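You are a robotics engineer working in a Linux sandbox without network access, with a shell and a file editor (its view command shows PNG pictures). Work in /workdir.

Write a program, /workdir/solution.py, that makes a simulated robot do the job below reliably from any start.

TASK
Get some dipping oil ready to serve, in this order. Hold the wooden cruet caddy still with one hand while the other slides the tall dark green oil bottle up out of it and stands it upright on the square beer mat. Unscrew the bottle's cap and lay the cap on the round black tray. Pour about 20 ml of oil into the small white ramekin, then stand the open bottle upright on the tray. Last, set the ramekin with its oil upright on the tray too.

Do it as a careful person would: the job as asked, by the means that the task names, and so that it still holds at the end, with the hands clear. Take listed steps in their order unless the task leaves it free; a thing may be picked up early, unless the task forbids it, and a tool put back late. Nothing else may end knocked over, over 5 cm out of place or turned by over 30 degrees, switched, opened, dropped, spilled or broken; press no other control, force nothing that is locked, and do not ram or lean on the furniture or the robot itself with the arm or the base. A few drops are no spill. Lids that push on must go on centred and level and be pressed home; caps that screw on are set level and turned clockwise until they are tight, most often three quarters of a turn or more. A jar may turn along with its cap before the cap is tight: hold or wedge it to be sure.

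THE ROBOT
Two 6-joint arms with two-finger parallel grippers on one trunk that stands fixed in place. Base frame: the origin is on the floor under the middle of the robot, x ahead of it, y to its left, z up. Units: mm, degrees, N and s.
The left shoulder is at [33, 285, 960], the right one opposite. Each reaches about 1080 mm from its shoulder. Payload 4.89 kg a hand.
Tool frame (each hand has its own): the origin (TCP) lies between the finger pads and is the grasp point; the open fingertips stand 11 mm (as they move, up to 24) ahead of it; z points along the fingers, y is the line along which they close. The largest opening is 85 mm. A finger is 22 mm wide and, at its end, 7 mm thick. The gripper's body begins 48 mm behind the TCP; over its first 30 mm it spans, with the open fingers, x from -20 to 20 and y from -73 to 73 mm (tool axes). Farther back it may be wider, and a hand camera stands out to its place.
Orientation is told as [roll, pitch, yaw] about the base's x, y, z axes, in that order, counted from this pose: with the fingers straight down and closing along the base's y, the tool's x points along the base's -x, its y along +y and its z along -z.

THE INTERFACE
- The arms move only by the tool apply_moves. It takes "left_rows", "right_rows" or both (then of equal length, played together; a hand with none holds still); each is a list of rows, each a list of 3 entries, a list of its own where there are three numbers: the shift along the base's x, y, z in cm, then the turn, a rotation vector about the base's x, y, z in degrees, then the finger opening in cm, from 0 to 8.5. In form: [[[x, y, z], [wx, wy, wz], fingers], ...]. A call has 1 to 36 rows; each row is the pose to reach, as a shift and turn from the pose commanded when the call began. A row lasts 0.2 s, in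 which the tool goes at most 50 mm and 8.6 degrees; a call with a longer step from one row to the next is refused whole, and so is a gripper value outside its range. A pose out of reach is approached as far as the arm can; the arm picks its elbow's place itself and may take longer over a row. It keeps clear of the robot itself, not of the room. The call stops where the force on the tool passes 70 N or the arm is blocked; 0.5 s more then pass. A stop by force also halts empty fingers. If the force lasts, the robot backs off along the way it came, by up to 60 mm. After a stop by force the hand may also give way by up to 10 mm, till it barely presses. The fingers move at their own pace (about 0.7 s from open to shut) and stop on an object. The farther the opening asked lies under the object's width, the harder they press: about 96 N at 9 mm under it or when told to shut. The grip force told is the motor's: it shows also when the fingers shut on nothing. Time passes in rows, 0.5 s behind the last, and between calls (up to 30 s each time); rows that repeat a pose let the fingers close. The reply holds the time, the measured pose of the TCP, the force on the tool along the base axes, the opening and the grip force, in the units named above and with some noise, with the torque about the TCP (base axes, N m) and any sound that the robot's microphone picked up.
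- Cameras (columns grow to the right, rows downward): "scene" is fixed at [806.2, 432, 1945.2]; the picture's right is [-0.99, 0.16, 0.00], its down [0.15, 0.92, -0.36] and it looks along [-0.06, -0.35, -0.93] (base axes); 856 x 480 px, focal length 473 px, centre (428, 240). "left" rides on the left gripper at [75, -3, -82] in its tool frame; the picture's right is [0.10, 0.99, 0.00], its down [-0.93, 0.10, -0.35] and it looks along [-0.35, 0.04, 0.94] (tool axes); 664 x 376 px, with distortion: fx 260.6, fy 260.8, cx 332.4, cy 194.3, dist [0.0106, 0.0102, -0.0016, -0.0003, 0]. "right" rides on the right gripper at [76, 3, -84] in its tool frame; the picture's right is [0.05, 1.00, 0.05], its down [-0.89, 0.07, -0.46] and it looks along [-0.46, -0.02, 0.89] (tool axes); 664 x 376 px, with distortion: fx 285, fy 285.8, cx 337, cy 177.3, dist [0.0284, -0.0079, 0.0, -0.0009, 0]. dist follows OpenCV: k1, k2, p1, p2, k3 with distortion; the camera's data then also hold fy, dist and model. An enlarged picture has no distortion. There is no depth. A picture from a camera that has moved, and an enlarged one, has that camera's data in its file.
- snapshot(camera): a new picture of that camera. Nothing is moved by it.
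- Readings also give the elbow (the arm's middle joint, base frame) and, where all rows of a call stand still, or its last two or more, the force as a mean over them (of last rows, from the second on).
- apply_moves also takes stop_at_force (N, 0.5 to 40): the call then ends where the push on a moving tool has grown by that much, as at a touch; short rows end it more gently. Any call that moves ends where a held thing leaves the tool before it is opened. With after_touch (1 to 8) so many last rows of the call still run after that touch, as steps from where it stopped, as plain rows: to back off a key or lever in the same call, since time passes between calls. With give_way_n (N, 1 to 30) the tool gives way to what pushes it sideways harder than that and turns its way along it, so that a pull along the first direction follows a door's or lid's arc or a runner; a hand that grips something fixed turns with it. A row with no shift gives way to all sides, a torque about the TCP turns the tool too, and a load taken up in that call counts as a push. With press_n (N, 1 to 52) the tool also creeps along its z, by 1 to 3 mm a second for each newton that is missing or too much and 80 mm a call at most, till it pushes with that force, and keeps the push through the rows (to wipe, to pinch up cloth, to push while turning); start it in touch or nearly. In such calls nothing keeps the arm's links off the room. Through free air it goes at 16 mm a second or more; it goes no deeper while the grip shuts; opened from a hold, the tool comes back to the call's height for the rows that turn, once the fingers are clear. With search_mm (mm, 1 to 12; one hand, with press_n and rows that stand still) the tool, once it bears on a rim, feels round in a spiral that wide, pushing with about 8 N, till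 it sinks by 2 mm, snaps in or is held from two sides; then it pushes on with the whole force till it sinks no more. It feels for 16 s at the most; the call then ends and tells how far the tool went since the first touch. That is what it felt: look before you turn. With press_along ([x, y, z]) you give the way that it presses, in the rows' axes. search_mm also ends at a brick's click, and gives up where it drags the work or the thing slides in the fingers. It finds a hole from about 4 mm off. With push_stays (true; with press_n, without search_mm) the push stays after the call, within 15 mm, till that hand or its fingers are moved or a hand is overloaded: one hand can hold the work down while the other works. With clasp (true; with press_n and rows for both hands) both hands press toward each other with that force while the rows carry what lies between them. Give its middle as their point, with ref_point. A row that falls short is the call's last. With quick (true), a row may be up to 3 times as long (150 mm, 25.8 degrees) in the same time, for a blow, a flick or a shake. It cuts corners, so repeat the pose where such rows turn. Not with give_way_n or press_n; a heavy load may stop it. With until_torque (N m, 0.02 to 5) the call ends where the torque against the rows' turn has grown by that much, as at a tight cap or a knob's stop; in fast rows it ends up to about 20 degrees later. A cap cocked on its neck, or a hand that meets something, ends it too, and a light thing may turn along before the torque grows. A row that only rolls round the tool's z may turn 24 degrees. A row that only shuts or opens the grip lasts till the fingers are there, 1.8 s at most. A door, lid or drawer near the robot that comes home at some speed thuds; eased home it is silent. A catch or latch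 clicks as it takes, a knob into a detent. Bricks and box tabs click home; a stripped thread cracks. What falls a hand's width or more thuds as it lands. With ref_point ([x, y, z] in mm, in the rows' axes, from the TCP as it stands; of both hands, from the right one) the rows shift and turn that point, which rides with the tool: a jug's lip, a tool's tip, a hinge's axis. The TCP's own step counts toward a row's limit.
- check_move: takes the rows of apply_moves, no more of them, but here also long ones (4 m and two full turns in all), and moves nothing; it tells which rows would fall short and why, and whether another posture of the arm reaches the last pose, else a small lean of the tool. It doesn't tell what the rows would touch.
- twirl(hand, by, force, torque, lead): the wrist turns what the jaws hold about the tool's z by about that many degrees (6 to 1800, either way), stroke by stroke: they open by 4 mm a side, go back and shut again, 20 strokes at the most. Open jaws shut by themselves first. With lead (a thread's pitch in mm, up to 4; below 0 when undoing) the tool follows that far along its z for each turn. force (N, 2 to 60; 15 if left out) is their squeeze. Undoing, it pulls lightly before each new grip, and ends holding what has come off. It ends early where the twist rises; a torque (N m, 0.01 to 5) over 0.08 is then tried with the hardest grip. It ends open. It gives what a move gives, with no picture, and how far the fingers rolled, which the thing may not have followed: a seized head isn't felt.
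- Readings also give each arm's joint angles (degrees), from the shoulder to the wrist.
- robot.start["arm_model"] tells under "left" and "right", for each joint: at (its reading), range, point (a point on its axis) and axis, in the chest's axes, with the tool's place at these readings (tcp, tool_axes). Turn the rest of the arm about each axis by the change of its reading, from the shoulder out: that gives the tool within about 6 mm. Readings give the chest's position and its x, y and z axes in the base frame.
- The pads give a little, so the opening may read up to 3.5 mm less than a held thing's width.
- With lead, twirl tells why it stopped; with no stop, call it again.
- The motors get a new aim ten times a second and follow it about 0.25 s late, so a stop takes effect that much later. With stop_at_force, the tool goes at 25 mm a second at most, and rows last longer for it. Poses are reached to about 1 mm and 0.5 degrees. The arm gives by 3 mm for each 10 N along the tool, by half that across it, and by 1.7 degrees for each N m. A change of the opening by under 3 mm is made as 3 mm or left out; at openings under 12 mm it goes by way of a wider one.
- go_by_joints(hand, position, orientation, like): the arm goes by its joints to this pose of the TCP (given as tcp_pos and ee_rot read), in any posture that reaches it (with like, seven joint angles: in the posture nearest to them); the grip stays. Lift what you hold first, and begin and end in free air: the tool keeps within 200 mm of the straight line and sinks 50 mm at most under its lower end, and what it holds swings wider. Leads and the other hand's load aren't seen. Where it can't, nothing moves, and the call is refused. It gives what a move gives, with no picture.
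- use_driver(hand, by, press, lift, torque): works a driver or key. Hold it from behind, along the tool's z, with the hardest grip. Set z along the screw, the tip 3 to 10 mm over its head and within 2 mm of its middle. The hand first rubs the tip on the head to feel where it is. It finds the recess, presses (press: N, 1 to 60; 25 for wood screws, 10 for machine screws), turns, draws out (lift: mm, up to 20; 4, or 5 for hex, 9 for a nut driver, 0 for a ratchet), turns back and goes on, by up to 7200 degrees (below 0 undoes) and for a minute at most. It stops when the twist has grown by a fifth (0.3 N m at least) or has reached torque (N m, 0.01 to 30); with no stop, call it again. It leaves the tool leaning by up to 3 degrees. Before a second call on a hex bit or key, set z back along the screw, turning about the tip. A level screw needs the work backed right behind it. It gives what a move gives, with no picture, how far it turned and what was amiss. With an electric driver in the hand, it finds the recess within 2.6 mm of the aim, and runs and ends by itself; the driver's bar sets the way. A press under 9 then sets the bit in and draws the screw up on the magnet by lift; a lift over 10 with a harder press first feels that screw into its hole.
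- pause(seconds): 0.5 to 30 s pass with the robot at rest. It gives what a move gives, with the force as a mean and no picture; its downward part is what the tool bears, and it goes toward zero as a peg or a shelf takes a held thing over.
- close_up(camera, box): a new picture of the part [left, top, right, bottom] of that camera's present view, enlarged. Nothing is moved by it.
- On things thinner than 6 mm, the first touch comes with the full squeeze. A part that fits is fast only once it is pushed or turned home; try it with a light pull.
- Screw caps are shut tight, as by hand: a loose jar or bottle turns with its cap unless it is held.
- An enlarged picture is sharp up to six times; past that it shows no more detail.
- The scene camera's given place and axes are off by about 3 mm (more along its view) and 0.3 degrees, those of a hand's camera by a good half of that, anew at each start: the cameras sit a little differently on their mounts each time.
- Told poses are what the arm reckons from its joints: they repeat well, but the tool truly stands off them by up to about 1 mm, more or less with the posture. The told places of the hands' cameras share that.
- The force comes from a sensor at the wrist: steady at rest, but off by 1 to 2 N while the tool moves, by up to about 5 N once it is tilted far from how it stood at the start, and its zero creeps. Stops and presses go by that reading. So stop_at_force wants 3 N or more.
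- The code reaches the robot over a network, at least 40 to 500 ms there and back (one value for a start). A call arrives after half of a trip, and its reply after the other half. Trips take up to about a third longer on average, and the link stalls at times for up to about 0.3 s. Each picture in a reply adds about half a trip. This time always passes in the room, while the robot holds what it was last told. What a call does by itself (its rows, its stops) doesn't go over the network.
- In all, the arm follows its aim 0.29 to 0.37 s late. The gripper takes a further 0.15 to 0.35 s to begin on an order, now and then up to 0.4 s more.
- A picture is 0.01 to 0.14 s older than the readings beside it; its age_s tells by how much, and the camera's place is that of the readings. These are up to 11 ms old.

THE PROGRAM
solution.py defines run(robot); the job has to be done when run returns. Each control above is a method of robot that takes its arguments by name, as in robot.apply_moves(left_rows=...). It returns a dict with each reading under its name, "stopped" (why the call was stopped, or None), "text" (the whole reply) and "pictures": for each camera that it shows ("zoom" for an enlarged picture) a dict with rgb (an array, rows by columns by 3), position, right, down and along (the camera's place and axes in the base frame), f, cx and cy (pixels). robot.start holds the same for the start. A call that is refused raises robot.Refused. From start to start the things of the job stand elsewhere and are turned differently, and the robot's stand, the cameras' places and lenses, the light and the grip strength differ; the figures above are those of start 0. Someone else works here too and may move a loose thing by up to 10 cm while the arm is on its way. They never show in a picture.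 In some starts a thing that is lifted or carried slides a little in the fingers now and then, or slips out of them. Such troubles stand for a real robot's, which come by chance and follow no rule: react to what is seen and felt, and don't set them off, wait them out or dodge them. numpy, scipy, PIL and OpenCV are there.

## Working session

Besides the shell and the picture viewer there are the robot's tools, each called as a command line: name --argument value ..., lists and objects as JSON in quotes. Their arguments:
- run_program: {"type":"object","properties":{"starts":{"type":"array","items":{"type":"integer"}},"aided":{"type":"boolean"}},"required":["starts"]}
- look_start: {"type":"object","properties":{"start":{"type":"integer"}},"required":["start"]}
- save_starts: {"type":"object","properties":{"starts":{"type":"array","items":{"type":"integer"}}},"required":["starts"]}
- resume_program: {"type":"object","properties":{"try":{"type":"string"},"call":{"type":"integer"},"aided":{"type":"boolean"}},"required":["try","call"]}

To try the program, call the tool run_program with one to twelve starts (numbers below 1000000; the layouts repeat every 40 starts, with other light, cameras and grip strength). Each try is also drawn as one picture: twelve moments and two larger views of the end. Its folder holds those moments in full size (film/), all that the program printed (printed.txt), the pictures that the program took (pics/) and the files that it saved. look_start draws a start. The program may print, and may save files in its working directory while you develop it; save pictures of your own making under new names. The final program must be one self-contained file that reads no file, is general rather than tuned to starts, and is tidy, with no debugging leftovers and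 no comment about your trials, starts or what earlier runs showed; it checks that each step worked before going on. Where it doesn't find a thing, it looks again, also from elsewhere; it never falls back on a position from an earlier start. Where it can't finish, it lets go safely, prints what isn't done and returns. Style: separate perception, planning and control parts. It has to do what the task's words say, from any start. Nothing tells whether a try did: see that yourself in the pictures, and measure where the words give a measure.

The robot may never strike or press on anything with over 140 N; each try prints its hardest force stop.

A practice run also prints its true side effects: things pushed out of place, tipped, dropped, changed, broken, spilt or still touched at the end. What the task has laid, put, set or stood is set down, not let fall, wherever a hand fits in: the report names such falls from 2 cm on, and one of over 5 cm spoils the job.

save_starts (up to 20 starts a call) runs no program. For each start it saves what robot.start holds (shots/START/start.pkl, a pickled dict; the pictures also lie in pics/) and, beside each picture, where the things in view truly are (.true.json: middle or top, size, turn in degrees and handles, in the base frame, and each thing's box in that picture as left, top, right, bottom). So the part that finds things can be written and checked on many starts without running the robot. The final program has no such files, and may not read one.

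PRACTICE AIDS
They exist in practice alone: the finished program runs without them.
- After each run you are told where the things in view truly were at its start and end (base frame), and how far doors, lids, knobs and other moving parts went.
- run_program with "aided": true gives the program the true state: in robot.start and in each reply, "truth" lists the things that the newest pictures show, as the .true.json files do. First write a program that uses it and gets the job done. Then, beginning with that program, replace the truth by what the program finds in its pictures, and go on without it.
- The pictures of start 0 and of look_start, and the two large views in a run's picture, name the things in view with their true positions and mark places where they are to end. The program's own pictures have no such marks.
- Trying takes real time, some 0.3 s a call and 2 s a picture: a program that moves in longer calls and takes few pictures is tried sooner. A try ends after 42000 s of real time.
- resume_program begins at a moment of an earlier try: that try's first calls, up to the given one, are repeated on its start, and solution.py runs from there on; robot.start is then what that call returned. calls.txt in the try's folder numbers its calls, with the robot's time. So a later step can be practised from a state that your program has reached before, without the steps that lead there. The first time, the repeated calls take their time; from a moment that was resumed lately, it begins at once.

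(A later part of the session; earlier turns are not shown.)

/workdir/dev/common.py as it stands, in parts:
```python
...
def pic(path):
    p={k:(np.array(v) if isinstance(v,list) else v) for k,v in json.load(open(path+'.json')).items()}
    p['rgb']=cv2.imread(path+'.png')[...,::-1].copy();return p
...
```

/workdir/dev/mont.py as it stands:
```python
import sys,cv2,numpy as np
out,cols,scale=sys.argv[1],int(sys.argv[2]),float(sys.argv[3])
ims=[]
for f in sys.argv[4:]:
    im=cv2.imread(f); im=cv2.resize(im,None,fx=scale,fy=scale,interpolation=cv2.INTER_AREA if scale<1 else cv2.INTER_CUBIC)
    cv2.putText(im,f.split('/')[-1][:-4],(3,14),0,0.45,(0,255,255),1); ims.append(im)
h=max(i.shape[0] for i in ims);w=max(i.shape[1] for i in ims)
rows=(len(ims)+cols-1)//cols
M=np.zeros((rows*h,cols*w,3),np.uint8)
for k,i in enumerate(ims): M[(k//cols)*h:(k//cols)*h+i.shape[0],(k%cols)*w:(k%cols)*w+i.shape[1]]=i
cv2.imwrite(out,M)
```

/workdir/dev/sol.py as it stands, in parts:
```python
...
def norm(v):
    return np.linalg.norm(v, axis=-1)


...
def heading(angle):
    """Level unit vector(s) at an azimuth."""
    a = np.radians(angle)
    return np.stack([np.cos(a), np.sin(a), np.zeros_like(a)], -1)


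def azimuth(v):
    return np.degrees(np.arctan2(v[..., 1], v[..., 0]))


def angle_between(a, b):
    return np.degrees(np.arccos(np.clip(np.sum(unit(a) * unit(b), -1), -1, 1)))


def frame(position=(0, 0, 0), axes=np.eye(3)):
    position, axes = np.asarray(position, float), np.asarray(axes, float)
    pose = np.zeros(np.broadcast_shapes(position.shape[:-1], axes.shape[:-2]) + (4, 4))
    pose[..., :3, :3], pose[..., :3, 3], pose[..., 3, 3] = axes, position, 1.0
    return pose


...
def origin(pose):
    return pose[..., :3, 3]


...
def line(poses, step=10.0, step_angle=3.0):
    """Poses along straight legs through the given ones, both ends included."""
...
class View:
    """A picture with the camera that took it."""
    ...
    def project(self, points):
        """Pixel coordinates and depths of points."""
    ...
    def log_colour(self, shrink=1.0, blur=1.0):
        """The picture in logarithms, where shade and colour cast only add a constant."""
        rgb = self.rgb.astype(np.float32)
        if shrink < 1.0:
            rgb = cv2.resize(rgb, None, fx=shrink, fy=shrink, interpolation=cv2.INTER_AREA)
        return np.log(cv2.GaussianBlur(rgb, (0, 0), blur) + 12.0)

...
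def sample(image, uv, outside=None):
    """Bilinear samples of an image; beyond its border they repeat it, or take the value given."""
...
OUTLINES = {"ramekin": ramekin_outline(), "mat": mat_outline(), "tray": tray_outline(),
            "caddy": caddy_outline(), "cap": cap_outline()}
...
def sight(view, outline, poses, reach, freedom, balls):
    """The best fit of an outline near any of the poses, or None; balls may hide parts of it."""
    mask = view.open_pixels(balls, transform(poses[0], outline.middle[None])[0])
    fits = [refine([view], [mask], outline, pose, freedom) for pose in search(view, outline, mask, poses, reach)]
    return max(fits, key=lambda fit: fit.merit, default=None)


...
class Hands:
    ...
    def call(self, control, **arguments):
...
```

```bash
cd /workdir && ls runs/011_start13 runs/011_start13/film; ls runs/011_start13/pics | wc -l; grep -v '^\s*$' runs/011_start13/printed.txt | cut -c1-220
```

```text
runs/011_start13:
calls.txt
clutter.npy
film
film.png
pics
printed.txt
solution.py

runs/011_start13/film:
00_0s.png
01_12s.png
02_35s.png
03_51s.png
04_68s.png
05_90s.png
06_134s.png
07_159s.png
08_187s.png
09_221s.png
10_267s.png
11_299s.png
208
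2 4.5 l follow 9 [ 500.2  312.1 1225.2] F [ 0.9 -1.3  0.8] M [0.18, 0.13, 0.03] w 85.3   
  see mat r#6:1.00/1.00 l#7:0.98/1.00 s#8:1.00/1.00 3 [1006.9 -362.8  739.2] err [-2.1 -0.8 -1. ]
  see tray l#9:0.96/1.00 r#10:0.82/1.00 s#11:0.98/0.85 3 [792.8 278.  737.8] err [ 1.8 -0.  -3.7]
  see ramekin r#12:0.98/1.00 l#13:0.98/1.00 s#14:0.98/1.00 3 [ 784.3 -139.6  740.1] err [-1.7  0.4  0.1]
  see caddy r#15:NONE l#16:NONE s#17:NONE 0 [ 552.1 -545.6  745. ] err [-408.9 -587.6    4. ]
  see caddy r#18:NONE l#19:NONE s#20:0.58/1.00 1 [ 560.3 -527.7  721.9] err [-400.7 -569.7  -19.1]
  see caddy l#21:0.79/1.00 s#22:0.57/1.00 2 [960.6  41.8 737.4] err [-0.4 -0.2 -3.6]
  see bottle l#23:0.98/0.91 1 [987.4  -1.4 746.7] err [ 7.4 -9.4 -1.8]
table 738.8988601215252 scene err [ 4.9  1.2 -9.6] clutter 6527
24 20.0 r follow 9 [ 500.5 -365.9 1218.8] F [0.6 0.9 1. ] M [-0.19, 0.15, -0.01] w 85.3   
25 23.8 l follow 15 [824.4  49.4 931.3] F [ 2.7 -1.9  2.1] M [0.19, 0.35, 0.08] w 33.9   
  see caddy l#26:0.64/0.76 r#27:0.65/0.89 2 [961.9  41.1 739.8] err [ 0.9 -0.9 -1.2]
28 28.3 l follow 13 [874.6  26.  914.6] F [ 2.5 -1.8  2.1] M [0.15, 0.34, 0.1] w 33.9   
29 30.4 l set_fingers 2 [874.4  25.6 914.7] F [ 3.  -1.4  2.3] M [0.03, 0.42, 0.09] w 8.7   
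30 35.0 r follow 16 [ 952.1  -60.5 1009.4] F [ 0.9 -0.2  1.1] M [-0.21, 0.17, 0.2] w 46.4   
  see bottle r#31:0.76/1.00 1 [978.5   2.7 746.9] err [-1.5 -6.3 -1.6]
32 39.4 r follow 16 [976.   -4.3 988.2] F [ 1.2 -0.2  1.6] M [-0.26, 0.19, 0.22] w 46.1   
33 41.4 r set_fingers 2 [975.8  -4.3 988. ] F [ 1.  -0.1  2. ] M [-0.29, 0.23, 0.25] w 22.0   
34 46.4 r follow 21 [ 929.4  -81.6 1093.1] F [ 2.  -0.5 -3.8] M [-0.33, 0.29, 0.34] w 22.0   bottle err [-1.6 -6.1 -1.1] tilt 0.2/0
  see mat l#35:1.00/1.00 s#36:0.98/0.83 2 [1006.4 -363.3  738.4] err [-2.6 -1.3 -1.8]
37 51.3 r follow 17 [ 999.4 -360.2 1017.3] F [ 0.  -0.3 -5.5] M [0.04, 0.04, 0.1] w 22.0   bottle err [-2.9 -1.6 -1. ] tilt 0.5/1
  see mat l#38:1.00/1.00 s#39:1.00/0.81 2 [1006.5 -363.8  738. ] err [-2.5 -1.8 -2.2]
40 52.9 r follow 1 [ 999.9 -360.6 1016.9] F [ 0.1 -0.7 -5.5] M [0.06, 0.04, 0.12] w 22.0   bottle err [-3.4 -1.9 -1.3] tilt 0.1/0
41 56.6 r lower 25 [ 999.9 -360.6  981.1] F [ 0.6 -0.2 -2.8] M [0.1, -0.07, 0.1] w 22.0 stopped in row 15 (right hand): the force on the tool changed by as much as was asked; the commanded pose now lies on the row's line
42 58.2 r set_fingers 2 [ 999.9 -360.6  981.1] F [-0.3 -0.8 -0.1] M [0.06, -0.03, 0.18] w 46.1   
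43 60.0 r follow 5 [ 944.4 -334.3 1003.6] F [ 0.1 -1.   0.3] M [0.09, 0.02, 0.16] w 46.4   
44 61.6 l set_fingers 2 [874.4  25.5 914.7] F [ 2.5 -1.6  2.3] M [0.15, 0.37, 0.07] w 34.5   
45 63.5 l follow 5 [827.1  46.7 933.2] F [ 3.1 -2.2  1.9] M [0.17, 0.32, 0.1] w 34.5   
  see bottle l#46:0.79/0.92 r#47:0.66/0.71 2 [1001.7 -359.3  737.5] err [-9.3  3.7 -4. ]
  see mat l#48:1.00/0.83 s#49:1.00/0.79 2 [1003.5 -359.9  738.2] err [-5.5  2.1 -2. ]
50 68.4 l follow 14 [ 499.2  274.  1218.8] F [ 1.2 -0.9  0.7] M [0.11, 0.18, 0.02] w 34.5   
51 70.5 l set_fingers 2 [ 499.8  274.6 1218.9] F [ 0.8 -0.9  0.7] M [0.1, 0.13, 0.02] w 85.3   
52 72.7 r follow 7 [ 931.2 -365.3  890.2] F [ 0.5 -0.1  0.5] M [-0.02, 0.12, 0.11] w 46.1   
53 74.5 r set_fingers 2 [ 931.2 -365.3  890.1] F [ 0.6 -0.2  0.7] M [-0.02, 0.15, 0.11] w 85.3   
  see bottle l#54:0.95/0.96 r#55:0.93/0.62 2 [1003.8 -365.6  739.8] err [-7.2 -2.6 -1.7]
56 79.4 r follow 17 [1001.3 -366.1  860.7] F [0.7 0.1 0.3] M [-0.03, 0.1, 0.07] w 85.3   
57 82.0 r set_fingers 2 [1001.2 -366.5  861.1] F [ 0.2 -0.2  0.2] M [-0.03, 0.12, 0.05] w 52.8   
58 83.7 r follow 4 [1001.7 -365.4  897. ] F [ 0.9  0.2 -5.2] M [-0.04, 0.14, 0.06] w 52.8   bottle err [-7.4 -4.1 -1.8] tilt 0.3/0
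59 90.2 r follow 27 [660.7  95.3 889.9] F [ 1.   0.  -4.7] M [-0.05, 0.23, 0.07] w 52.8   bottle err [-5.7 -3.3 -2.9] tilt 0.1/0
60 92.8 l follow 9 [ 663.1   95.  1138.2] F [-0.1  0.5  0. ] M [-0.09, -0.02, 0.0] w 53.9   
  see cap l#61:0.94/1.00 1 [ 669.4   98.5 1063.4] err [ 0.3 -0.5 -2.6]
62 96.3 l follow 12 [ 669.7   98.8 1090. ] F [-0.2  0.5  0.5] M [-0.09, -0.04, 0.01] w 53.9   
63 120.7 l unscrew_cap 0 [ 669.6   97.7 1098.1] F [-0.3  0.3 -0.4] M [-0.07, -0.04, -0.01] w 27.3 it has come off its thread and is still held {'fingers rolled': -330.0, 'strokes': 3} 
64 122.8 l follow 6 [ 669.7   98.4 1143.3] F [-0.4  0.7 -0.6] M [-0.11, -0.04, -0.01] w 27.3   cap err [-0.4 -0.6 -1.7] tilt 0.5/0
65 126.0 l follow 12 [ 669.2   97.9 1143.3] F [-0.3  0.1 -0.2] M [-0.02, -0.05, -0.01] w 27.3   cap err [-1.  -1.1 -1.7] tilt 0.7/1
  see tray l#66:0.94/0.97 s#67:0.85/0.85 2 [789.6 280.1 739.1] err [-1.4  2.1 -2.4]
68 134.4 l follow 26 [753.  234.1 806.7] F [-0.1  0.1  0.4] M [-0.03, -0.01, 0.0] w 27.3   cap err [-1.1 -0.9 -1.3] tilt 0.2/0
  see tray s#69:0.95/0.60 1 [787.3 279.9 739.1] err [-3.7  1.9 -2.4]
70 135.7 l follow 1 [750.9 234.3 806.1] F [ 0.   0.7 -0.1] M [-0.14, 0.0, -0.01] w 27.3   cap err [-1.2 -0.7 -0.9] tilt 0.2/0
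71 139.5 l lower 25 [751.  234.3 769.6] F [0.  0.3 1. ] M [-0.06, -0.02, -0.01] w 27.3 stopped in row 16 (left hand): the force on the tool changed by as much as was asked; the commanded pose now lies on the row's line, 
72 141.3 l set_fingers 2 [751.1 234.3 769.5] F [-0.1  0.3  0.5] M [-0.06, -0.02, 0.0] w 53.9   
73 142.9 l follow 4 [751.4 234.2 819.9] F [-0.2  0.4 -0.4] M [-0.09, -0.04, -0.01] w 53.9   
  see cap l#74:0.97/1.00 r#75:0.97/1.00 2 [750.6 232.7 743.8] err [-1.4 -2.3 -1.2]
  see tray s#76:0.93/0.61 l#77:0.86/0.39 r#78:0.79/0.46 3 [785.4 271.  742.2] err [-5.6 -7.   0.7]
79 148.6 l follow 16 [ 499.2  274.6 1218.3] F [ 0.8 -1.   0.7] M [0.13, 0.15, 0.02] w 53.9   
80 150.4 l set_fingers 2 [ 499.3  274.7 1218.3] F [ 0.8 -1.   0.5] M [0.11, 0.13, 0.02] w 85.3   
  see ramekin s#81:1.00/1.00 l#82:0.98/0.74 2 [ 782.7 -141.2  738.9] err [-3.3 -1.2 -1.1]
83 155.2 r follow 13 [ 686.  -234.1  884.5] F [-0.2 -0.1 -6. ] M [0.05, -0.06, 0.05] w 52.8   bottle err [-7.5 -1.6  1.3] tilt 40.0/40
84 159.0 l follow 15 [752.3 -72.9 886. ] F [0.7 0.3 0.6] M [-0.01, 0.11, -0.07] w 85.3   
85 161.4 r follow 8 [ 710.8 -301.2  858.3] F [ 0.2  0.1 -5.4] M [0.06, 0.03, -0.01] w 52.8   bottle err [-6.7 -3.4  3.5] tilt 59.8/60
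  see ramekin l#86:1.00/1.00 s#87:1.00/0.90 2 [ 784.7 -138.2  740.6] err [-1.3  1.8  0.6]
  oil #89 0.0
90 163.6 r follow 1 [ 712.3 -298.8  860.5] F [ 0.1 -0.5 -5.2] M [0.16, 0.03, 0.05] w 52.8   bottle err [-6.3 -3.7  3.5] tilt 60.3/60
  oil #91 0.0
92 165.9 r trickle 6 [ 725.7 -313.3  849.9] F [-0.1  0.1 -5.4] M [0.09, -0.01, 0.03] w 52.8   bottle err [-6.3 -3.6  3.6] tilt 66.0/66
  oil #93 0.0
94 168.4 r trickle 6 [ 738.3 -322.5  842.1] F [ 0.3  0.1 -6.1] M [0.04, -0.03, -0.01] w 52.8   bottle err [-6.6 -4.2  4.2] tilt 70.4/71
  oil #95 0.0
96 170.7 r trickle 6 [ 746.1 -328.2  836.1] F [-0.1  0.  -5.2] M [0.09, 0.02, 0.05] w 52.8   bottle err [-6.6 -3.8  4.1] tilt 73.9/74
  oil #97 0.0
98 173.0 r trickle 6 [ 755.3 -331.7  831.1] F [ 0.2 -0.3 -4.9] M [0.14, 0.08, 0.06] w 52.8   bottle err [-6.  -4.6  4.7] tilt 76.1/76
  oil #99 0.0
100 175.3 r trickle 6 [ 761.1 -334.1  828.2] F [ 0.2 -0.2 -5.7] M [0.08, 0.0, 0.04] w 52.8   bottle err [-6.1 -4.6  5.5] tilt 78.3/79
  oil #101 0.0
102 177.6 r trickle 6 [ 765.7 -334.8  824.8] F [ 0.1 -0.2 -5.4] M [0.09, 0.03, 0.04] w 52.8   bottle err [-5.3 -4.1  5.3] tilt 79.6/80
  oil #103 0.0
104 179.9 r trickle 6 [ 769.2 -335.8  823.1] F [ 0.   0.  -5.9] M [0.03, -0.01, 0.04] w 52.8   bottle err [-5.4 -4.   5. ] tilt 80.6/81
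  oil #105 0.0
106 182.2 r trickle 6 [ 771.8 -336.3  820.8] F [-0.1 -0.2 -5.7] M [0.06, -0.02, 0.05] w 52.8   bottle err [-5.4 -4.3  5.2] tilt 81.3/82
  oil #107 0.0
108 184.5 r trickle 6 [ 775.6 -337.7  820.6] F [ 0.1 -0.2 -5.6] M [0.08, 0.01, 0.04] w 52.8   bottle err [-5.3 -4.6  5.5] tilt 82.1/82
  oil #109 0.0
110 186.8 r trickle 6 [ 777.3 -337.6  818.1] F [ 0.2 -0.4 -4.9] M [0.13, 0.08, 0.07] w 52.8   bottle err [-4.9 -4.5  5.6] tilt 82.8/83
  oil #111 0.0
112 189.1 r trickle 6 [ 779.5 -338.   817. ] F [ 0.2 -0.2 -5.6] M [0.07, 0.02, 0.04] w 52.8   bottle err [-5.  -4.8  5.1] tilt 83.4/84
  oil #113 0.0
114 191.3 r trickle 6 [ 782.4 -338.   816.2] F [ 0.2 -0.4 -5.5] M [0.09, 0.04, 0.07] w 52.8   bottle err [-4.7 -4.8  5.8] tilt 84.1/84
  oil #115 0.0
116 193.6 r trickle 6 [ 783.4 -338.2  814.6] F [ 0.3 -0.3 -5.3] M [0.08, 0.06, 0.03] w 52.8   bottle err [-4.9 -3.9  5. ] tilt 84.5/85
  oil #117 0.0
118 195.9 r trickle 6 [ 785.9 -338.5  813.8] F [ 0.1 -0.2 -5.7] M [0.05, 0.0, 0.05] w 52.8   bottle err [-4.8 -4.2  5.8] tilt 85.1/85
  oil #119 0.0
120 198.2 r trickle 6 [ 788.7 -338.1  813.2] F [ 0.  -0.1 -5.3] M [0.06, 0.03, 0.04] w 52.8   bottle err [-4.6 -4.8  6. ] tilt 85.5/86
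  oil #121 0.0
122 200.5 r trickle 6 [ 789.9 -339.1  811.8] F [ 0.  -0.1 -5.8] M [0.04, -0.02, 0.03] w 52.8   bottle err [-4.7 -4.8  6.1] tilt 86.2/87
  oil #123 0.0
124 202.8 r trickle 6 [ 792.4 -338.2  810.2] F [ 0.2 -0.2 -5.9] M [0.03, 0.0, 0.03] w 52.8   bottle err [-4.5 -4.9  6.1] tilt 86.9/87
  oil #125 0.0
126 205.1 r trickle 6 [ 794.9 -338.4  811.4] F [-0.3  0.  -6.1] M [0.0, -0.07, 0.05] w 52.8   bottle err [-4.3 -4.1  6. ] tilt 87.3/88
  oil #127 0.0
128 207.3 r trickle 6 [ 797.3 -338.5  813.5] F [ 0.1 -0.4 -5.3] M [0.09, 0.05, 0.06] w 52.8   bottle err [-4.5 -4.2  5.9] tilt 87.6/88
  oil #129 0.0
130 209.6 r trickle 6 [ 799.1 -338.8  815.3] F [ 0.  -0.4 -5.5] M [0.07, -0.01, 0.07] w 52.8   bottle err [-4.1 -4.5  6.1] tilt 88.6/89
  oil #131 0.0
132 211.9 r trickle 6 [ 802.5 -337.6  816.8] F [ 0.1 -0.4 -5.5] M [0.08, 0.01, 0.04] w 52.8   bottle err [-4.  -4.3  6.3] tilt 89.0/89
  oil #133 0.0
134 214.2 r trickle 6 [ 803.5 -338.6  818.4] F [ 0.3  0.3 -5.7] M [0.0, 0.01, -0.02] w 52.8   bottle err [-4.7 -4.4  5.7] tilt 89.3/90
  oil #135 0.0
136 216.5 r trickle 6 [ 807.1 -337.4  820.8] F [ 0.4 -0.2 -5.9] M [0.0, 0.01, 0.0] w 52.8   bottle err [-4.4 -4.2  5.7] tilt 90.0/90
  oil #137 0.0
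138 218.8 r trickle 6 [ 808.7 -336.8  823.2] F [ 0.4 -0.3 -5.7] M [0.04, 0.01, 0.02] w 52.8   bottle err [-4.1 -4.7  5.6] tilt 90.7/91
  oil #139 0.0
140 221.1 r trickle 6 [ 811.7 -337.5  824.4] F [ 0.3 -0.4 -5.5] M [0.04, 0.03, 0.03] w 52.8   bottle err [-4.4 -4.4  5.8] tilt 90.7/91
  oil #141 0.0
142 223.4 r trickle 6 [ 813.6 -336.4  826.3] F [ 0.2 -0.3 -5.8] M [0.02, -0.01, 0.04] w 52.8   bottle err [-4.3 -4.4  6. ] tilt 91.9/92
  oil #143 3.8
  oil #144 7.7
  oil #145 8.6
  oil #146 12.4
  oil #147 14.6
  oil #148 17.3
149 230.2 r pour_oil 9 [ 780.3 -337.5  816.2] F [ 0.6 -0.6 -5.4] M [0.12, 0.07, 0.05] w 52.8   bottle err [-4.6 -4.3  5.1] tilt 83.7/84
  oil #150 21.5
151 234.7 r follow 17 [ 688.5 -231.6  886.8] F [ 0.8 -0.8 -6.1] M [0.1, -0.02, 0.06] w 52.8   bottle err [-6.9 -1.2  1.6] tilt 40.1/40
  see tray s#152:0.94/0.74 1 [786.9 279.8 742.2] err [-4.1  1.8  0.7]
153 239.9 l follow 15 [ 500.3  273.9 1218.5] F [ 0.7 -1.   0.7] M [0.13, 0.11, 0.02] w 85.3   
154 244.5 r follow 19 [785.4 174.4 904.2] F [ 1.7 -0.1 -3.8] M [-0.26, 0.27, 0.26] w 52.8   bottle err [-3.1 -9.4 -1.6] tilt 0.1/0
  see tray l#155:1.00/0.86 s#156:0.94/0.72 2 [788.5 279.1 742.4] err [-2.5  1.1  0.9]
157 246.1 r follow 1 [786.6 174.  905.2] F [ 1.1 -0.1 -3.6] M [-0.3, 0.27, 0.19] w 52.8   bottle err [-2.6 -8.9 -1.6] tilt 0.4/1
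158 250.6 r lower 25 [787.4 173.5 864.5] F [ 1.2  0.2 -1.1] M [-0.27, 0.26, 0.22] w 52.8 stopped in row 19 (right hand): the force on the tool changed by as much as was asked; the commanded pose now lies on the row's lin
159 252.4 r set_fingers 2 [787.4 173.5 864.5] F [ 0.8 -0.1  1.6] M [-0.22, 0.22, 0.17] w 85.3   
160 254.4 r follow 6 [747.6 118.2 895.8] F [ 1.2 -0.2  1.5] M [-0.22, 0.22, 0.21] w 85.3   
  see bottle l#161:0.88/1.00 r#162:0.97/0.78 2 [790.9 182.9 746.5] err [-0.1 -1.1  2. ]
  see tray r#163:0.78/0.81 l#164:0.95/0.88 2 [792.1 279.2 742.7] err [1.1 1.2 1.2]
  see tray l#165:0.98/0.88 r#166:0.74/0.81 2 [792.2 279.1 742.8] err [1.2 1.1 1.3]
  see ramekin s#167:0.97/1.00 1 [ 784.4 -139.8  740.4] err [-1.6  0.2  0.4]
168 263.3 r follow 17 [ 499.7 -365.3 1219.2] F [1.2 0.  0.5] M [-0.02, 0.19, 0.05] w 85.3   
169 267.5 l follow 17 [776.  -93.7 839.3] F [-0.1 -0.4  0.9] M [0.04, 0.01, 0.02] w 31.9   
  see ramekin l#170:0.96/0.90 r#171:0.98/0.92 2 [ 783.5 -139.4  742.1] err [-2.5  0.6  2.1]
172 271.1 l follow 11 [790.4 -97.4 793.6] F [-0.3 -0.6  1.2] M [0.08, 0.0, 0.03] w 31.6   
173 273.1 l set_fingers 2 [790.2 -97.5 793.6] F [-1.2 -0.9  1.1] M [-0.06, 0.02, -0.04] w 6.7   
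174 274.7 l follow 4 [790.3 -98.4 829.8] F [ 0.  -0.7 -1.6] M [0.16, -0.01, 0.01] w 6.7   ramekin err [-2.5 -2.1  2.5] tilt 0.3/1
175 282.4 l follow 29 [872.1 301.7 834.3] F [-0.4  0.5 -2. ] M [-0.07, -0.14, 0.02] w 6.7   ramekin err [-2.8 -0.6  2.8] tilt 0.3/1
  see tray r#176:0.71/0.88 s#177:0.94/0.67 2 [791.  277.2 742.7] err [-0.  -0.8  1.2]
178 284.0 l follow 1 [871.2 300.4 835.1] F [-0.2  1.  -2.3] M [-0.15, -0.11, 0.02] w 6.7   ramekin err [-1.9 -1.   3. ] tilt 0.3/1
179 288.0 l lower 25 [871.8 300.1 798.4] F [-0.3  0.3 -1.7] M [-0.03, -0.11, 0.02] w 6.7 stopped in row 16 (left hand): the force on the tool changed by as much as was asked; the commanded pose now lies on the row's line
180 289.8 l set_fingers 2 [871.9 300.  798.5] F [-0.3  0.6  0.3] M [-0.08, -0.02, 0.02] w 31.9   
181 291.4 l follow 4 [872.4 316.  846.1] F [ 0.   0.6 -0.4] M [-0.11, 0.0, -0.01] w 31.9   
  see ramekin l#182:0.98/0.90 s#183:0.95/0.62 2 [831.9 297.2 747.7] err [-0.1  0.2  2.7]
  see tray r#184:0.75/0.89 l#185:0.88/0.44 2 [789.6 277.  742.8] err [-1.4 -1.   1.3]
186 296.5 l follow 15 [ 499.6  273.8 1218.3] F [ 0.8 -0.6  0.6] M [0.07, 0.12, 0.0] w 31.9   
187 298.6 l set_fingers 2 [ 499.7  273.7 1218.3] F [ 0.6 -0.7  0.3] M [0.08, 0.08, 0.02] w 84.7   
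Done, with about 21 ml of oil in the ramekin.
 END 187 298.6 oil 21.5
```

View /workdir/runs/011_start13/film.png

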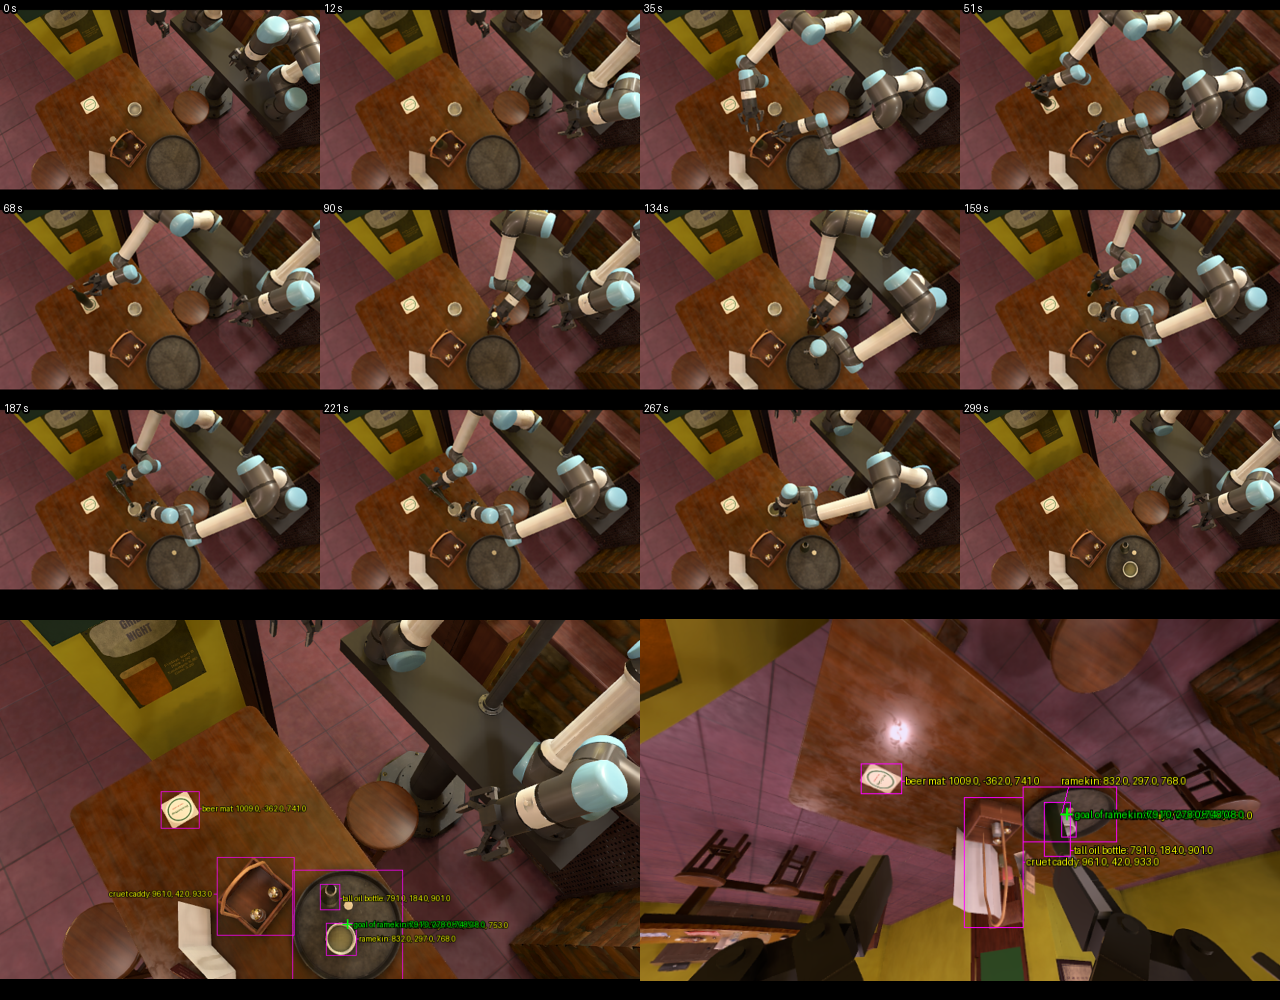

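```bash
cd /workdir && ls runs/011_start13/pics | grep png | tr '\n' ' '; head -30 runs/011_start13/calls.txt | cut -c1-150
```

```text
000_left.png 000_right.png 000_scene.png 001_scene.png 003_scene.png 004_left.png 005_right.png 006_zoom.png 007_zoom.png 008_zoom.png 009_zoom.png 010_zoom.png 011_zoom.png 012_zoom.png 013_zoom.png 014_zoom.png 015_zoom.png 017_zoom.png 018_zoom.png 019_zoom.png 020_zoom.png 021_zoom.png 022_zoom.png 023_zoom.png 024_zoom.png 028_left.png 029_zoom.png 035_right.png 041_zoom.png 042_zoom.png 044_zoom.png 046_zoom.png 055_left.png 056_right.png 057_zoom.png 058_zoom.png 065_zoom.png 066_right.png 074_zoom.png 081_zoom.png 082_zoom.png 085_zoom.png 091_left.png 092_zoom.png 093_zoom.png 094_left.png 095_zoom.png 098_zoom.png 100_zoom.png 105_left.png 106_zoom.png 107_zoom.png 108_zoom.png 110_zoom.png 112_zoom.png 115_zoom.png 117_zoom.png 119_zoom.png 121_zoom.png 124_zoom.png 126_zoom.png 128_zoom.png 130_zoom.png 132_zoom.png 135_zoom.png 137_zoom.png 139_zoom.png 141_zoom.png 144_zoom.png 146_zoom.png 148_zoom.png 150_zoom.png 152_zoom.png 155_zoom.png 157_zoom.png 159_zoom.png 161_zoom.png 163_zoom.png 166_zoom.png 168_zoom.png 169_zoom.png 170_zoom.png 171_zoom.png 172_zoom.png 173_zoom.png 175_zoom.png 178_zoom.png 181_zoom.png 182_zoom.png 188_zoom.png 189_right.png 190_zoom.png 191_zoom.png 192_zoom.png 193_zoom.png 194_zoom.png 198_left.png 199_zoom.png 205_zoom.png 206_zoom.png 211_left.png 212_zoom.png 213_zoom.png 214_left.png 1 0.1 s snapshot
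2 4.5 s apply_moves
3 4.7 s snapshot
4 5.0 s snapshot
5 5.3 s snapshot
6 6.1 s close_up
7 6.3 s close_up
8 6.6 s close_up
9 7.7 s close_up
10 8.0 s close_up
11 8.2 s close_up
12 8.9 s close_up
13 9.2 s close_up
14 9.4 s close_up
15 12.4 s close_up
16 12.7 s close_up
17 13.1 s close_up
18 13.4 s close_up
19 13.7 s close_up
20 14.0 s close_up
21 14.4 s close_up
22 14.7 s close_up
23 15.3 s close_up
24 20.0 s apply_moves
25 23.8 s apply_moves
26 24.0 s snapshot
27 24.5 s close_up
28 28.3 s apply_moves
29 30.4 s apply_moves
30 35.0 s apply_moves
```

```bash
cd /workdir && P=runs/011_start13/pics; python dev/mont.py /tmp/m.png 4 0.5 $P/{166,168,169,170,171,172,173,175}_zoom.png $P/{105_left,198_left,205_zoom,035_right}.png; python -c "
import cv2;print(cv2.imread('/tmp/m.png').shape)"; for s in 0 38; do grep -v '^\s*$' runs/011_start$s/printed.txt | grep -E 'MOVED|oil #.* [1-9]|twirl|unscrew|Trying|see' | cut -c1-200; done
```

```text
(564, 1328, 3)
  see mat r#7:0.62/1.00 l#8:NONE s#9:0.63/1.00 1 [923.2  11.8 726.3] err [-76.8 152.8 -13.9]
  see mat r#10:1.00/1.00 l#11:0.56/1.00 s#12:NONE 2 [ 996.5 -138.9  741.8] err [-3.5  2.1  1.6]
  see tray l#13:0.82/1.00 r#14:0.64/1.00 s#15:0.88/1.00 3 [809.6 257.7 745.6] err [-6.4  3.7  5.1]
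  see ramekin r#16:0.98/1.00 l#17:0.98/1.00 s#18:0.98/1.00 3 [752.8 -29.  743.3] err [-4.2  2.   2.3]
  see caddy r#19:0.82/1.00 l#20:0.64/1.00 s#21:0.69/1.00 3 [963.8  32.1 742.2] err [-5.2  2.1  1.2]
  see bottle l#22:1.00/1.00 r#23:0.94/1.00 2 [988.4  -2.3 750.6] err [-4.6  1.7  2.1]
  see caddy r#25:0.72/0.91 l#26:0.71/0.72 2 [967.4  32.  740.6] err [-1.6  2.  -0.4]
  see bottle r#30:NONE 0 [988.4  -2.3 750.6] err [-3.6  1.7  2.1]
  see bottle r#33:0.95/1.00 1 [987.6  -0.7 750.5] err [-4.4  3.3  2. ]
  see bottle r#35:0.59/0.88 1 [985.5 -10.9 744. ] err [-6.5 -6.9 -4.5]
  see mat l#39:0.84/0.62 1 [1014.7 -162.1  736.8] err [ 14.7 -21.1  -3.4]
  see mat l#41:0.79/0.56 s#42:1.00/0.54 2 [1004.7 -147.8  736.4] err [ 4.7 -6.8 -3.8]
  see mat l#44:0.79/0.63 s#45:1.00/0.52 1 [ 995.6 -141.5  736.4] err [-4.4 -0.5 -3.8]
  see bottle r#52:0.77/0.65 l#53:1.00/0.56 2 [1009.3 -137.6  740.7] err [ 2.3  2.4 -1.8]
  see mat l#54:NONE s#55:0.93/0.54 1 [ 995.5 -141.4  736.5] err [-4.5 -0.4 -3.7]
  see bottle r#60:0.98/0.49 l#61:0.97/0.74 2 [1005.2 -137.9  741.7] err [-1.8  2.1 -0.8]
  see cap l#67:0.97/1.00 1 [ 665.8   67.1 1065.5] err [ 1.7  1.  -1.5]
69 134.5 l unscrew_cap 0 [ 665.8   65.2 1100.7] F [-0.2  0.2  0.1] M [-0.04, -0.02, -0.01] w 27.4 it has come off its thread and is still held {'fingers rolled': -330.0, 'strokes': 3} 
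  see tray l#72:0.82/0.99 s#73:0.96/1.00 2 [813.6 254.  742.2] err [-2.4 -0.   1.7]
  see tray s#75:0.93/0.61 1 [813.9 257.2 742.2] err [-2.1  3.2  1.7]
  see cap l#80:0.97/1.00 r#81:1.00/1.00 2 [773.4 207.7 744.4] err [-1.6  0.7  0.4]
  see tray s#82:0.98/0.61 1 [813.5 257.2 742.2] err [-2.5  3.2  1.7]
  see ramekin r#85:1.00/0.67 s#86:0.98/1.00 2 [753.  -28.7 741.9] err [-4.   2.3  0.9]
  see ramekin l#90:1.00/1.00 s#91:1.00/0.75 2 [757.6 -31.2 741.7] err [ 0.6 -0.2  0.7]
  oil #147 2.6
  oil #148 3.8
  oil #149 6.1
  oil #150 125.0
  oil #152 7.3
  oil #154 6.2
  oil #155 8.2
  oil #156 7.6
  oil #157 6.8
  oil #159 8.1
  oil #160 8.5
  oil #161 11.9
  oil #162 14.7
  oil #163 14.9
  oil #164 15.8
  oil #165 18.2
  oil #167 21.0
  see tray s#169:0.99/1.00 1 [812.5 256.7 742.2] err [-3.5  2.7  1.7]
  see tray l#172:0.86/0.92 s#173:0.94/0.86 2 [812.7 255.5 742.3] err [-3.3  1.5  1.8]
  see bottle l#178:0.90/1.00 r#179:0.96/0.65 2 [812.3 142.8 747.6] err [-1.7  0.8  3.1]
  see tray l#180:0.85/0.93 s#181:0.94/0.94 2 [812.3 257.  742.3] err [-3.7  3.   1.8]
  see tray l#182:0.88/0.92 s#183:0.93/0.94 2 [813.2 255.7 742.5] err [-2.8  1.7  2. ]
  see ramekin s#184:1.00/0.61 1 [751.9 -28.6 741.7] err [-5.1  2.4  0.7]
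  see ramekin l#187:0.96/0.90 r#188:1.00/0.92 2 [756.6 -28.9 741.3] err [-0.4  2.1  0.3]
  see tray s#193:0.96/0.78 r#194:0.73/0.72 2 [806.6 252.3 741.3] err [-9.4 -1.7  0.8]
  see ramekin l#199:1.00/0.92 r#200:1.00/1.00 2 [724.6 297.8 745.8] err [-1.4 -0.2  1.8]
  see tray r#201:0.62/0.81 s#202:0.98/0.79 2 [809.6 255.3 741. ] err [-6.4  1.3  0.5]
  see mat r#7:1.00/1.00 l#8:1.00/1.00 s#9:1.00/1.00 3 [ 757.7 -375.2  738.1] err [-2.3 -3.2  0.9]
  see tray l#10:0.82/1.00 s#11:0.93/1.00 r#12:0.70/0.93 3 [918.8 274.  735.2] err [-1.2 -5.  -3.3]
  see ramekin r#13:0.97/1.00 l#14:1.00/1.00 s#15:0.97/1.00 3 [ 751.3 -170.9  737.1] err [-1.7 -3.9  0.1]
  see caddy r#16:0.66/1.00 l#17:0.69/1.00 s#18:0.77/1.00 3 [ 989.9 -195.7  736.1] err [-2.1 -4.7 -1.9]
  see bottle r#19:0.97/1.00 l#20:0.95/0.83 2 [1027.9 -197.4  745. ] err [-1.1 -3.4 -0.5]
  see caddy r#23:0.71/1.00 s#24:0.68/0.93 2 [ 987.7 -195.6  736.6] err [-4.3 -4.6 -1.4]
  see bottle r#28:0.84/0.94 1 [1033.5 -196.9  745.3] err [ 6.5 -0.9 -0.2]
  see mat s#32:0.97/0.65 1 [ 757.5 -375.8  737.1] err [-2.5 -3.8 -0.1]
  see mat s#34:0.98/0.83 1 [ 757.6 -375.8  737.1] err [-2.4 -3.8 -0.1]
  see bottle r#41:NONE 0 [ 757.6 -375.8  738.8] err [ 7.6 -5.8  0.3]
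  see bottle r#44:0.94/0.85 1 [ 749.6 -370.9  738.7] err [-0.4 -0.9  0.2]
  see mat s#45:1.00/0.81 1 [ 757.7 -375.7  737.2] err [-2.3 -3.7 -0. ]
  see bottle r#49:0.89/0.55 l#50:0.94/0.35 2 [ 751.1 -371.9  739.3] err [ 1.1 -1.9  0.8]
  see cap l#56:0.97/1.00 1 [ 728.9  128.  1059.7] err [ 2.9 -1.  -1.3]
58 133.0 l unscrew_cap 0 [ 725.6  127.  1094. ] F [-0.1 -0.6 -0.1] M [0.08, -0.13, 0.0] w 27.3 it has come off its thread and is still held {'fingers rolled': -330.0, 'strokes': 3} 
  see tray s#61:0.90/1.00 l#62:0.98/0.67 2 [919.9 275.9 737.3] err [-0.1 -3.1 -1.2]
  see tray l#64:0.93/0.58 s#65:0.93/0.85 2 [920.7 276.2 738.1] err [ 0.7 -2.8 -0.4]
  see cap l#70:0.94/1.00 r#71:0.91/0.97 2 [789.8 297.3 740.2] err [ 1.8 -1.7 -0.8]
  see tray s#72:0.90/0.85 l#73:0.88/0.57 2 [919.4 277.1 738.7] err [-0.6 -1.9  0.2]
  see ramekin s#76:0.97/1.00 l#77:1.00/0.71 2 [ 752.4 -171.6  737. ] err [-0.6 -4.6 -0. ]
  see ramekin l#81:0.98/1.00 s#82:0.95/0.93 2 [ 752.1 -168.9  738.3] err [-0.9 -1.9  1.3]
  oil #134 125.0
  oil #136 8.2
  oil #138 7.1
  oil #139 9.4
  oil #140 14.9
  oil #142 20.4
  see tray s#144:0.92/1.00 1 [916.9 275.4 738.7] err [-3.1 -3.6  0.2]
  see tray l#147:0.77/0.85 s#148:0.94/0.88 2 [917.4 276.1 738.7] err [-2.6 -2.9  0.2]
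  see bottle l#153:0.94/0.91 r#154:0.76/0.70 2 [835.4 180.3 743.3] err [-1.6 -1.7  1.8]
  see tray l#155:0.81/0.88 s#156:0.92/0.99 2 [918.2 275.7 738.9] err [-1.8 -3.3  0.4]
  see tray l#157:0.86/0.88 s#158:0.93/0.99 2 [917.  275.9 738.9] err [-3.  -3.1  0.4]
  see ramekin s#159:0.97/1.00 1 [ 750.1 -171.6  737.7] err [-2.9 -4.6  0.7]
  see ramekin l#162:1.00/0.90 r#163:1.00/1.00 2 [ 753.6 -168.8  737.7] err [ 0.6 -1.8  0.7]
  see tray r#168:0.78/0.88 s#169:0.95/0.86 2 [915.1 271.  738. ] err [-4.9 -8.  -0.5]
  see ramekin l#174:0.98/0.92 r#175:1.00/0.76 2 [964.5 250.2 742.2] err [ 0.5 -0.8  1.2]
  see tray r#176:0.79/0.92 s#177:0.92/0.83 2 [914.7 272.1 737.2] err [-5.3 -6.9 -1.3]
```

View /tmp/m.png

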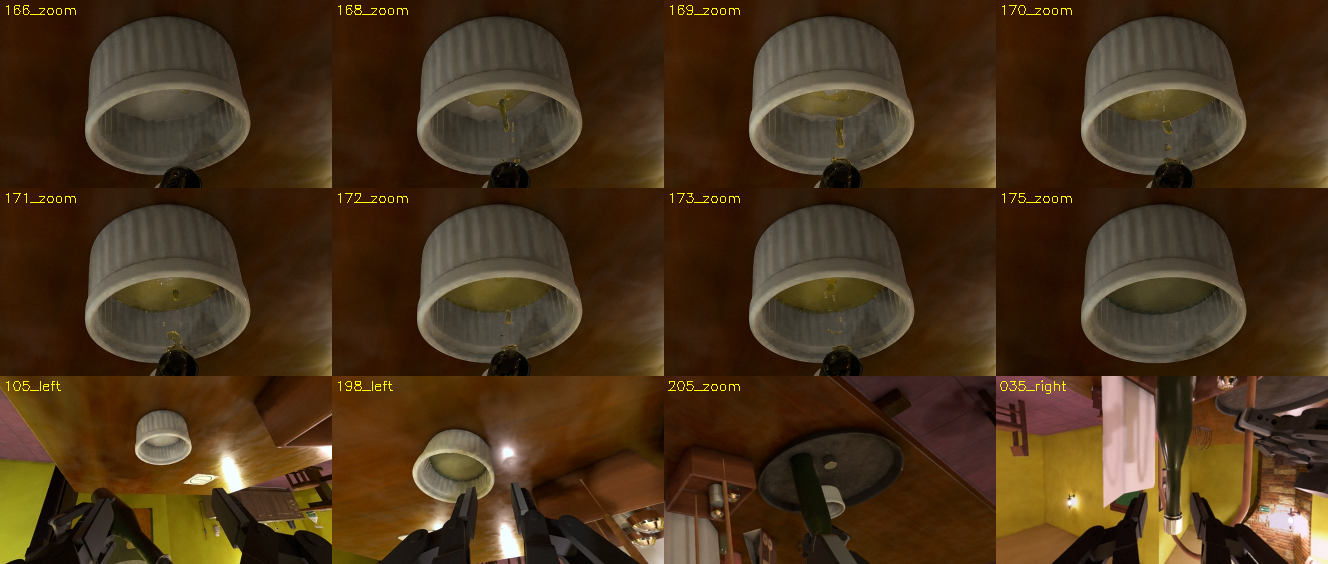

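```bash
cd /workdir && cat dev/t6.py; cat > dev/picof.py <<'E'
"""python dev/picof.py run call... -> picture paths of these calls"""
import sys,glob,os
def pics(run):
    calls=[l.split() for l in open(f'/workdir/runs/{run}/calls.txt')]
    ns=[int(c[0]) for c in calls if c[3] in('snapshot','close_up')]
    fs=sorted(f for f in glob.glob(f'/workdir/runs/{run}/pics/*.png') if not os.path.basename(f).startswith('000'))
    return dict(zip(ns,fs))
if __name__=='__main__':
    p=pics(sys.argv[1]);print(*[p[int(n)] for n in sys.argv[2:]])
E
python dev/mont.py /tmp/m.png 4 0.55 $(python dev/picof.py 011_start0 149 150 152 157 161 163 165 167) $(python dev/picof.py 011_start38 132 134 136 138 139 140 142 162)
```

```text
import sys,time;sys.path.insert(0,'/workdir/dev')
from common import *
import sol as S
np.set_printoptions(linewidth=250,precision=2,suppress=True)
O=S.OUTLINES['ramekin'];pose=None;ims=[]
hs=np.arange(-4,24,.25)
for k in [109,112,116,118,120,123,125,127,140]:
    v=S.View('x',pic(f'runs/009_start7/pics/{k}_zoom'))
    if k in(109,140):
        f=S.sight(v,O,S.frame([689,-264,741])[None],20,'xyz',S.NO_BALLS);pose=f.pose;print(S.origin(pose),f.match)
    az=S.azimuth(S.origin(pose)-v.eye)+np.arange(-70,71,1.)
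    P=S.heading(az)[None]*(36+np.maximum(hs-6,0)*0.09)[:,None,None]+hs[:,None,None]*S.EZ+S.origin(pose)
    c=S.sample(v.log_colour(blur=.7),v.project(P)[0])
    ims.append(cv2.resize((np.exp(c)*1.6).clip(0,255).astype(np.uint8)[::-1],None,fx=3.5,fy=2.5))
    ok=(c[hs>14,:,2].min(0)>np.median(c[hs>14,:,2])-.4)&(np.abs(np.arange(-70,71))<55)
    p=c[:,ok].mean(1);g=np.gradient(p[:,2],hs);y=p[:,1]-p[:,2];gy=-np.gradient(y,hs)
    print(k,hs[g.argmax()],g.max().round(3),hs[gy.argmax()],gy.max().round(3),'yellow',y[:16].mean().round(3),y[-20:].mean().round(3))
cv2.imwrite('/tmp/a.png',np.vstack([np.hstack(ims[i*3:i*3+3]) for i in range(3)])[...,::-1])
```

View /tmp/m.png

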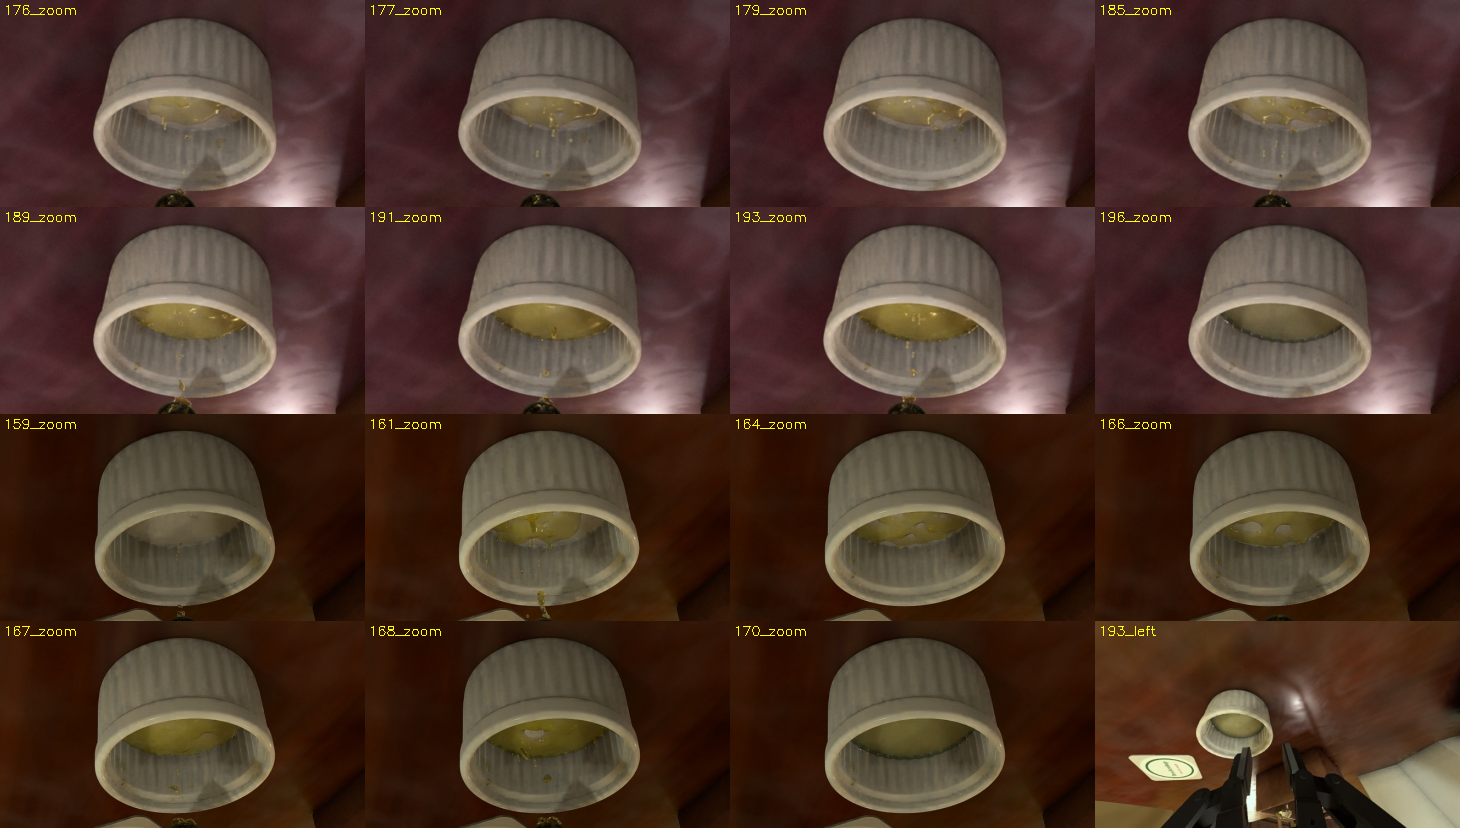

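```bash
cd /workdir && cat > dev/t8.py <<'E'
import sys,time;sys.path.insert(0,'/workdir/dev')
from common import *
from picof import pics
import sol as S
np.set_printoptions(linewidth=250,precision=2,suppress=True)
O=S.OUTLINES['ramekin'];rows=[]
hs=np.arange(0,24,.2)
for run,p0,calls in [('011_start13',[786,-140,740],[141,144,145,146,148,150]),('011_start0',[757,-31,741],[145,150,157,161,165,167]),('011_start38',[753,-167,737],[130,134,138,139,140,142])]:
  P=pics(run);ims=[];pose=None
  for k in calls:
    v=S.View('x',pic(P[k][:-4]))
    if pose is None or k==calls[-1]:
        f=S.sight(v,O,S.frame(p0)[None],20,'xyz',S.NO_BALLS);pose=f.pose;print(S.origin(pose),f.match,'elev',90-S.angle_between(v.eye-S.origin(pose),S.EZ),S.norm(v.eye-S.origin(pose)))
    az=S.azimuth(S.origin(pose)-v.eye)+np.arange(-60,61,.5)
    Q=S.heading(az)[None]*(36.8+(hs-8)*0.09)[:,None,None]+hs[:,None,None]*S.EZ+S.origin(pose)
    c=S.sample(v.log_colour(blur=.7),v.project(Q)[0])
    im=cv2.resize(((np.exp(c)-12)*150/np.exp(c[-30:].mean((0,1)))).clip(0,255).astype(np.uint8)[::-1],None,fx=1,fy=2.5)
    p=c[:,30:-30].mean(1);p-=p[-20:].mean(0)
    for y,col in((p[:,2],(0,0,255)),(p[:,1]-p[:,2],(255,0,0)),(p[:,1],(0,255,0))):
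        cv2.polylines(im,[np.c_[120+y*150,(len(hs)-.5-np.arange(len(hs)))*2.5].astype(np.int32)],False,col,1)
    for h in range(2,24,2): 
        u=int((len(hs)-.5-h/.2)*2.5);cv2.line(im,(0,u),(8,u),(255,255,255));cv2.putText(im,str(h),(9,u+4),0,.35,(255,255,255))
    ims.append(im)
  rows.append(np.hstack(ims))
cv2.imwrite('/tmp/a.png',np.vstack(rows)[...,::-1])
E
python dev/t8.py
```

```text
[ 784.53 -137.4   742.87] 0.9344262295081968 elev 41.293413748934405 240.9888763314047
[ 784.47 -137.38  742.95] 1.0 elev 41.28390085816084 240.90363652913217
[758.69 -31.91 741.1 ] 0.9838709677419355 elev 40.65994117395979 250.31665302700384
[758.62 -31.95 741.13] 1.0 elev 40.660534550437305 250.27399222001327
[ 752.29 -168.26  740.35] 0.9836065573770492 elev 41.352710507584135 241.0300088049471
[ 752.28 -168.3   740.29] 0.9836065573770492 elev 41.35790748558666 241.0953369935612
```

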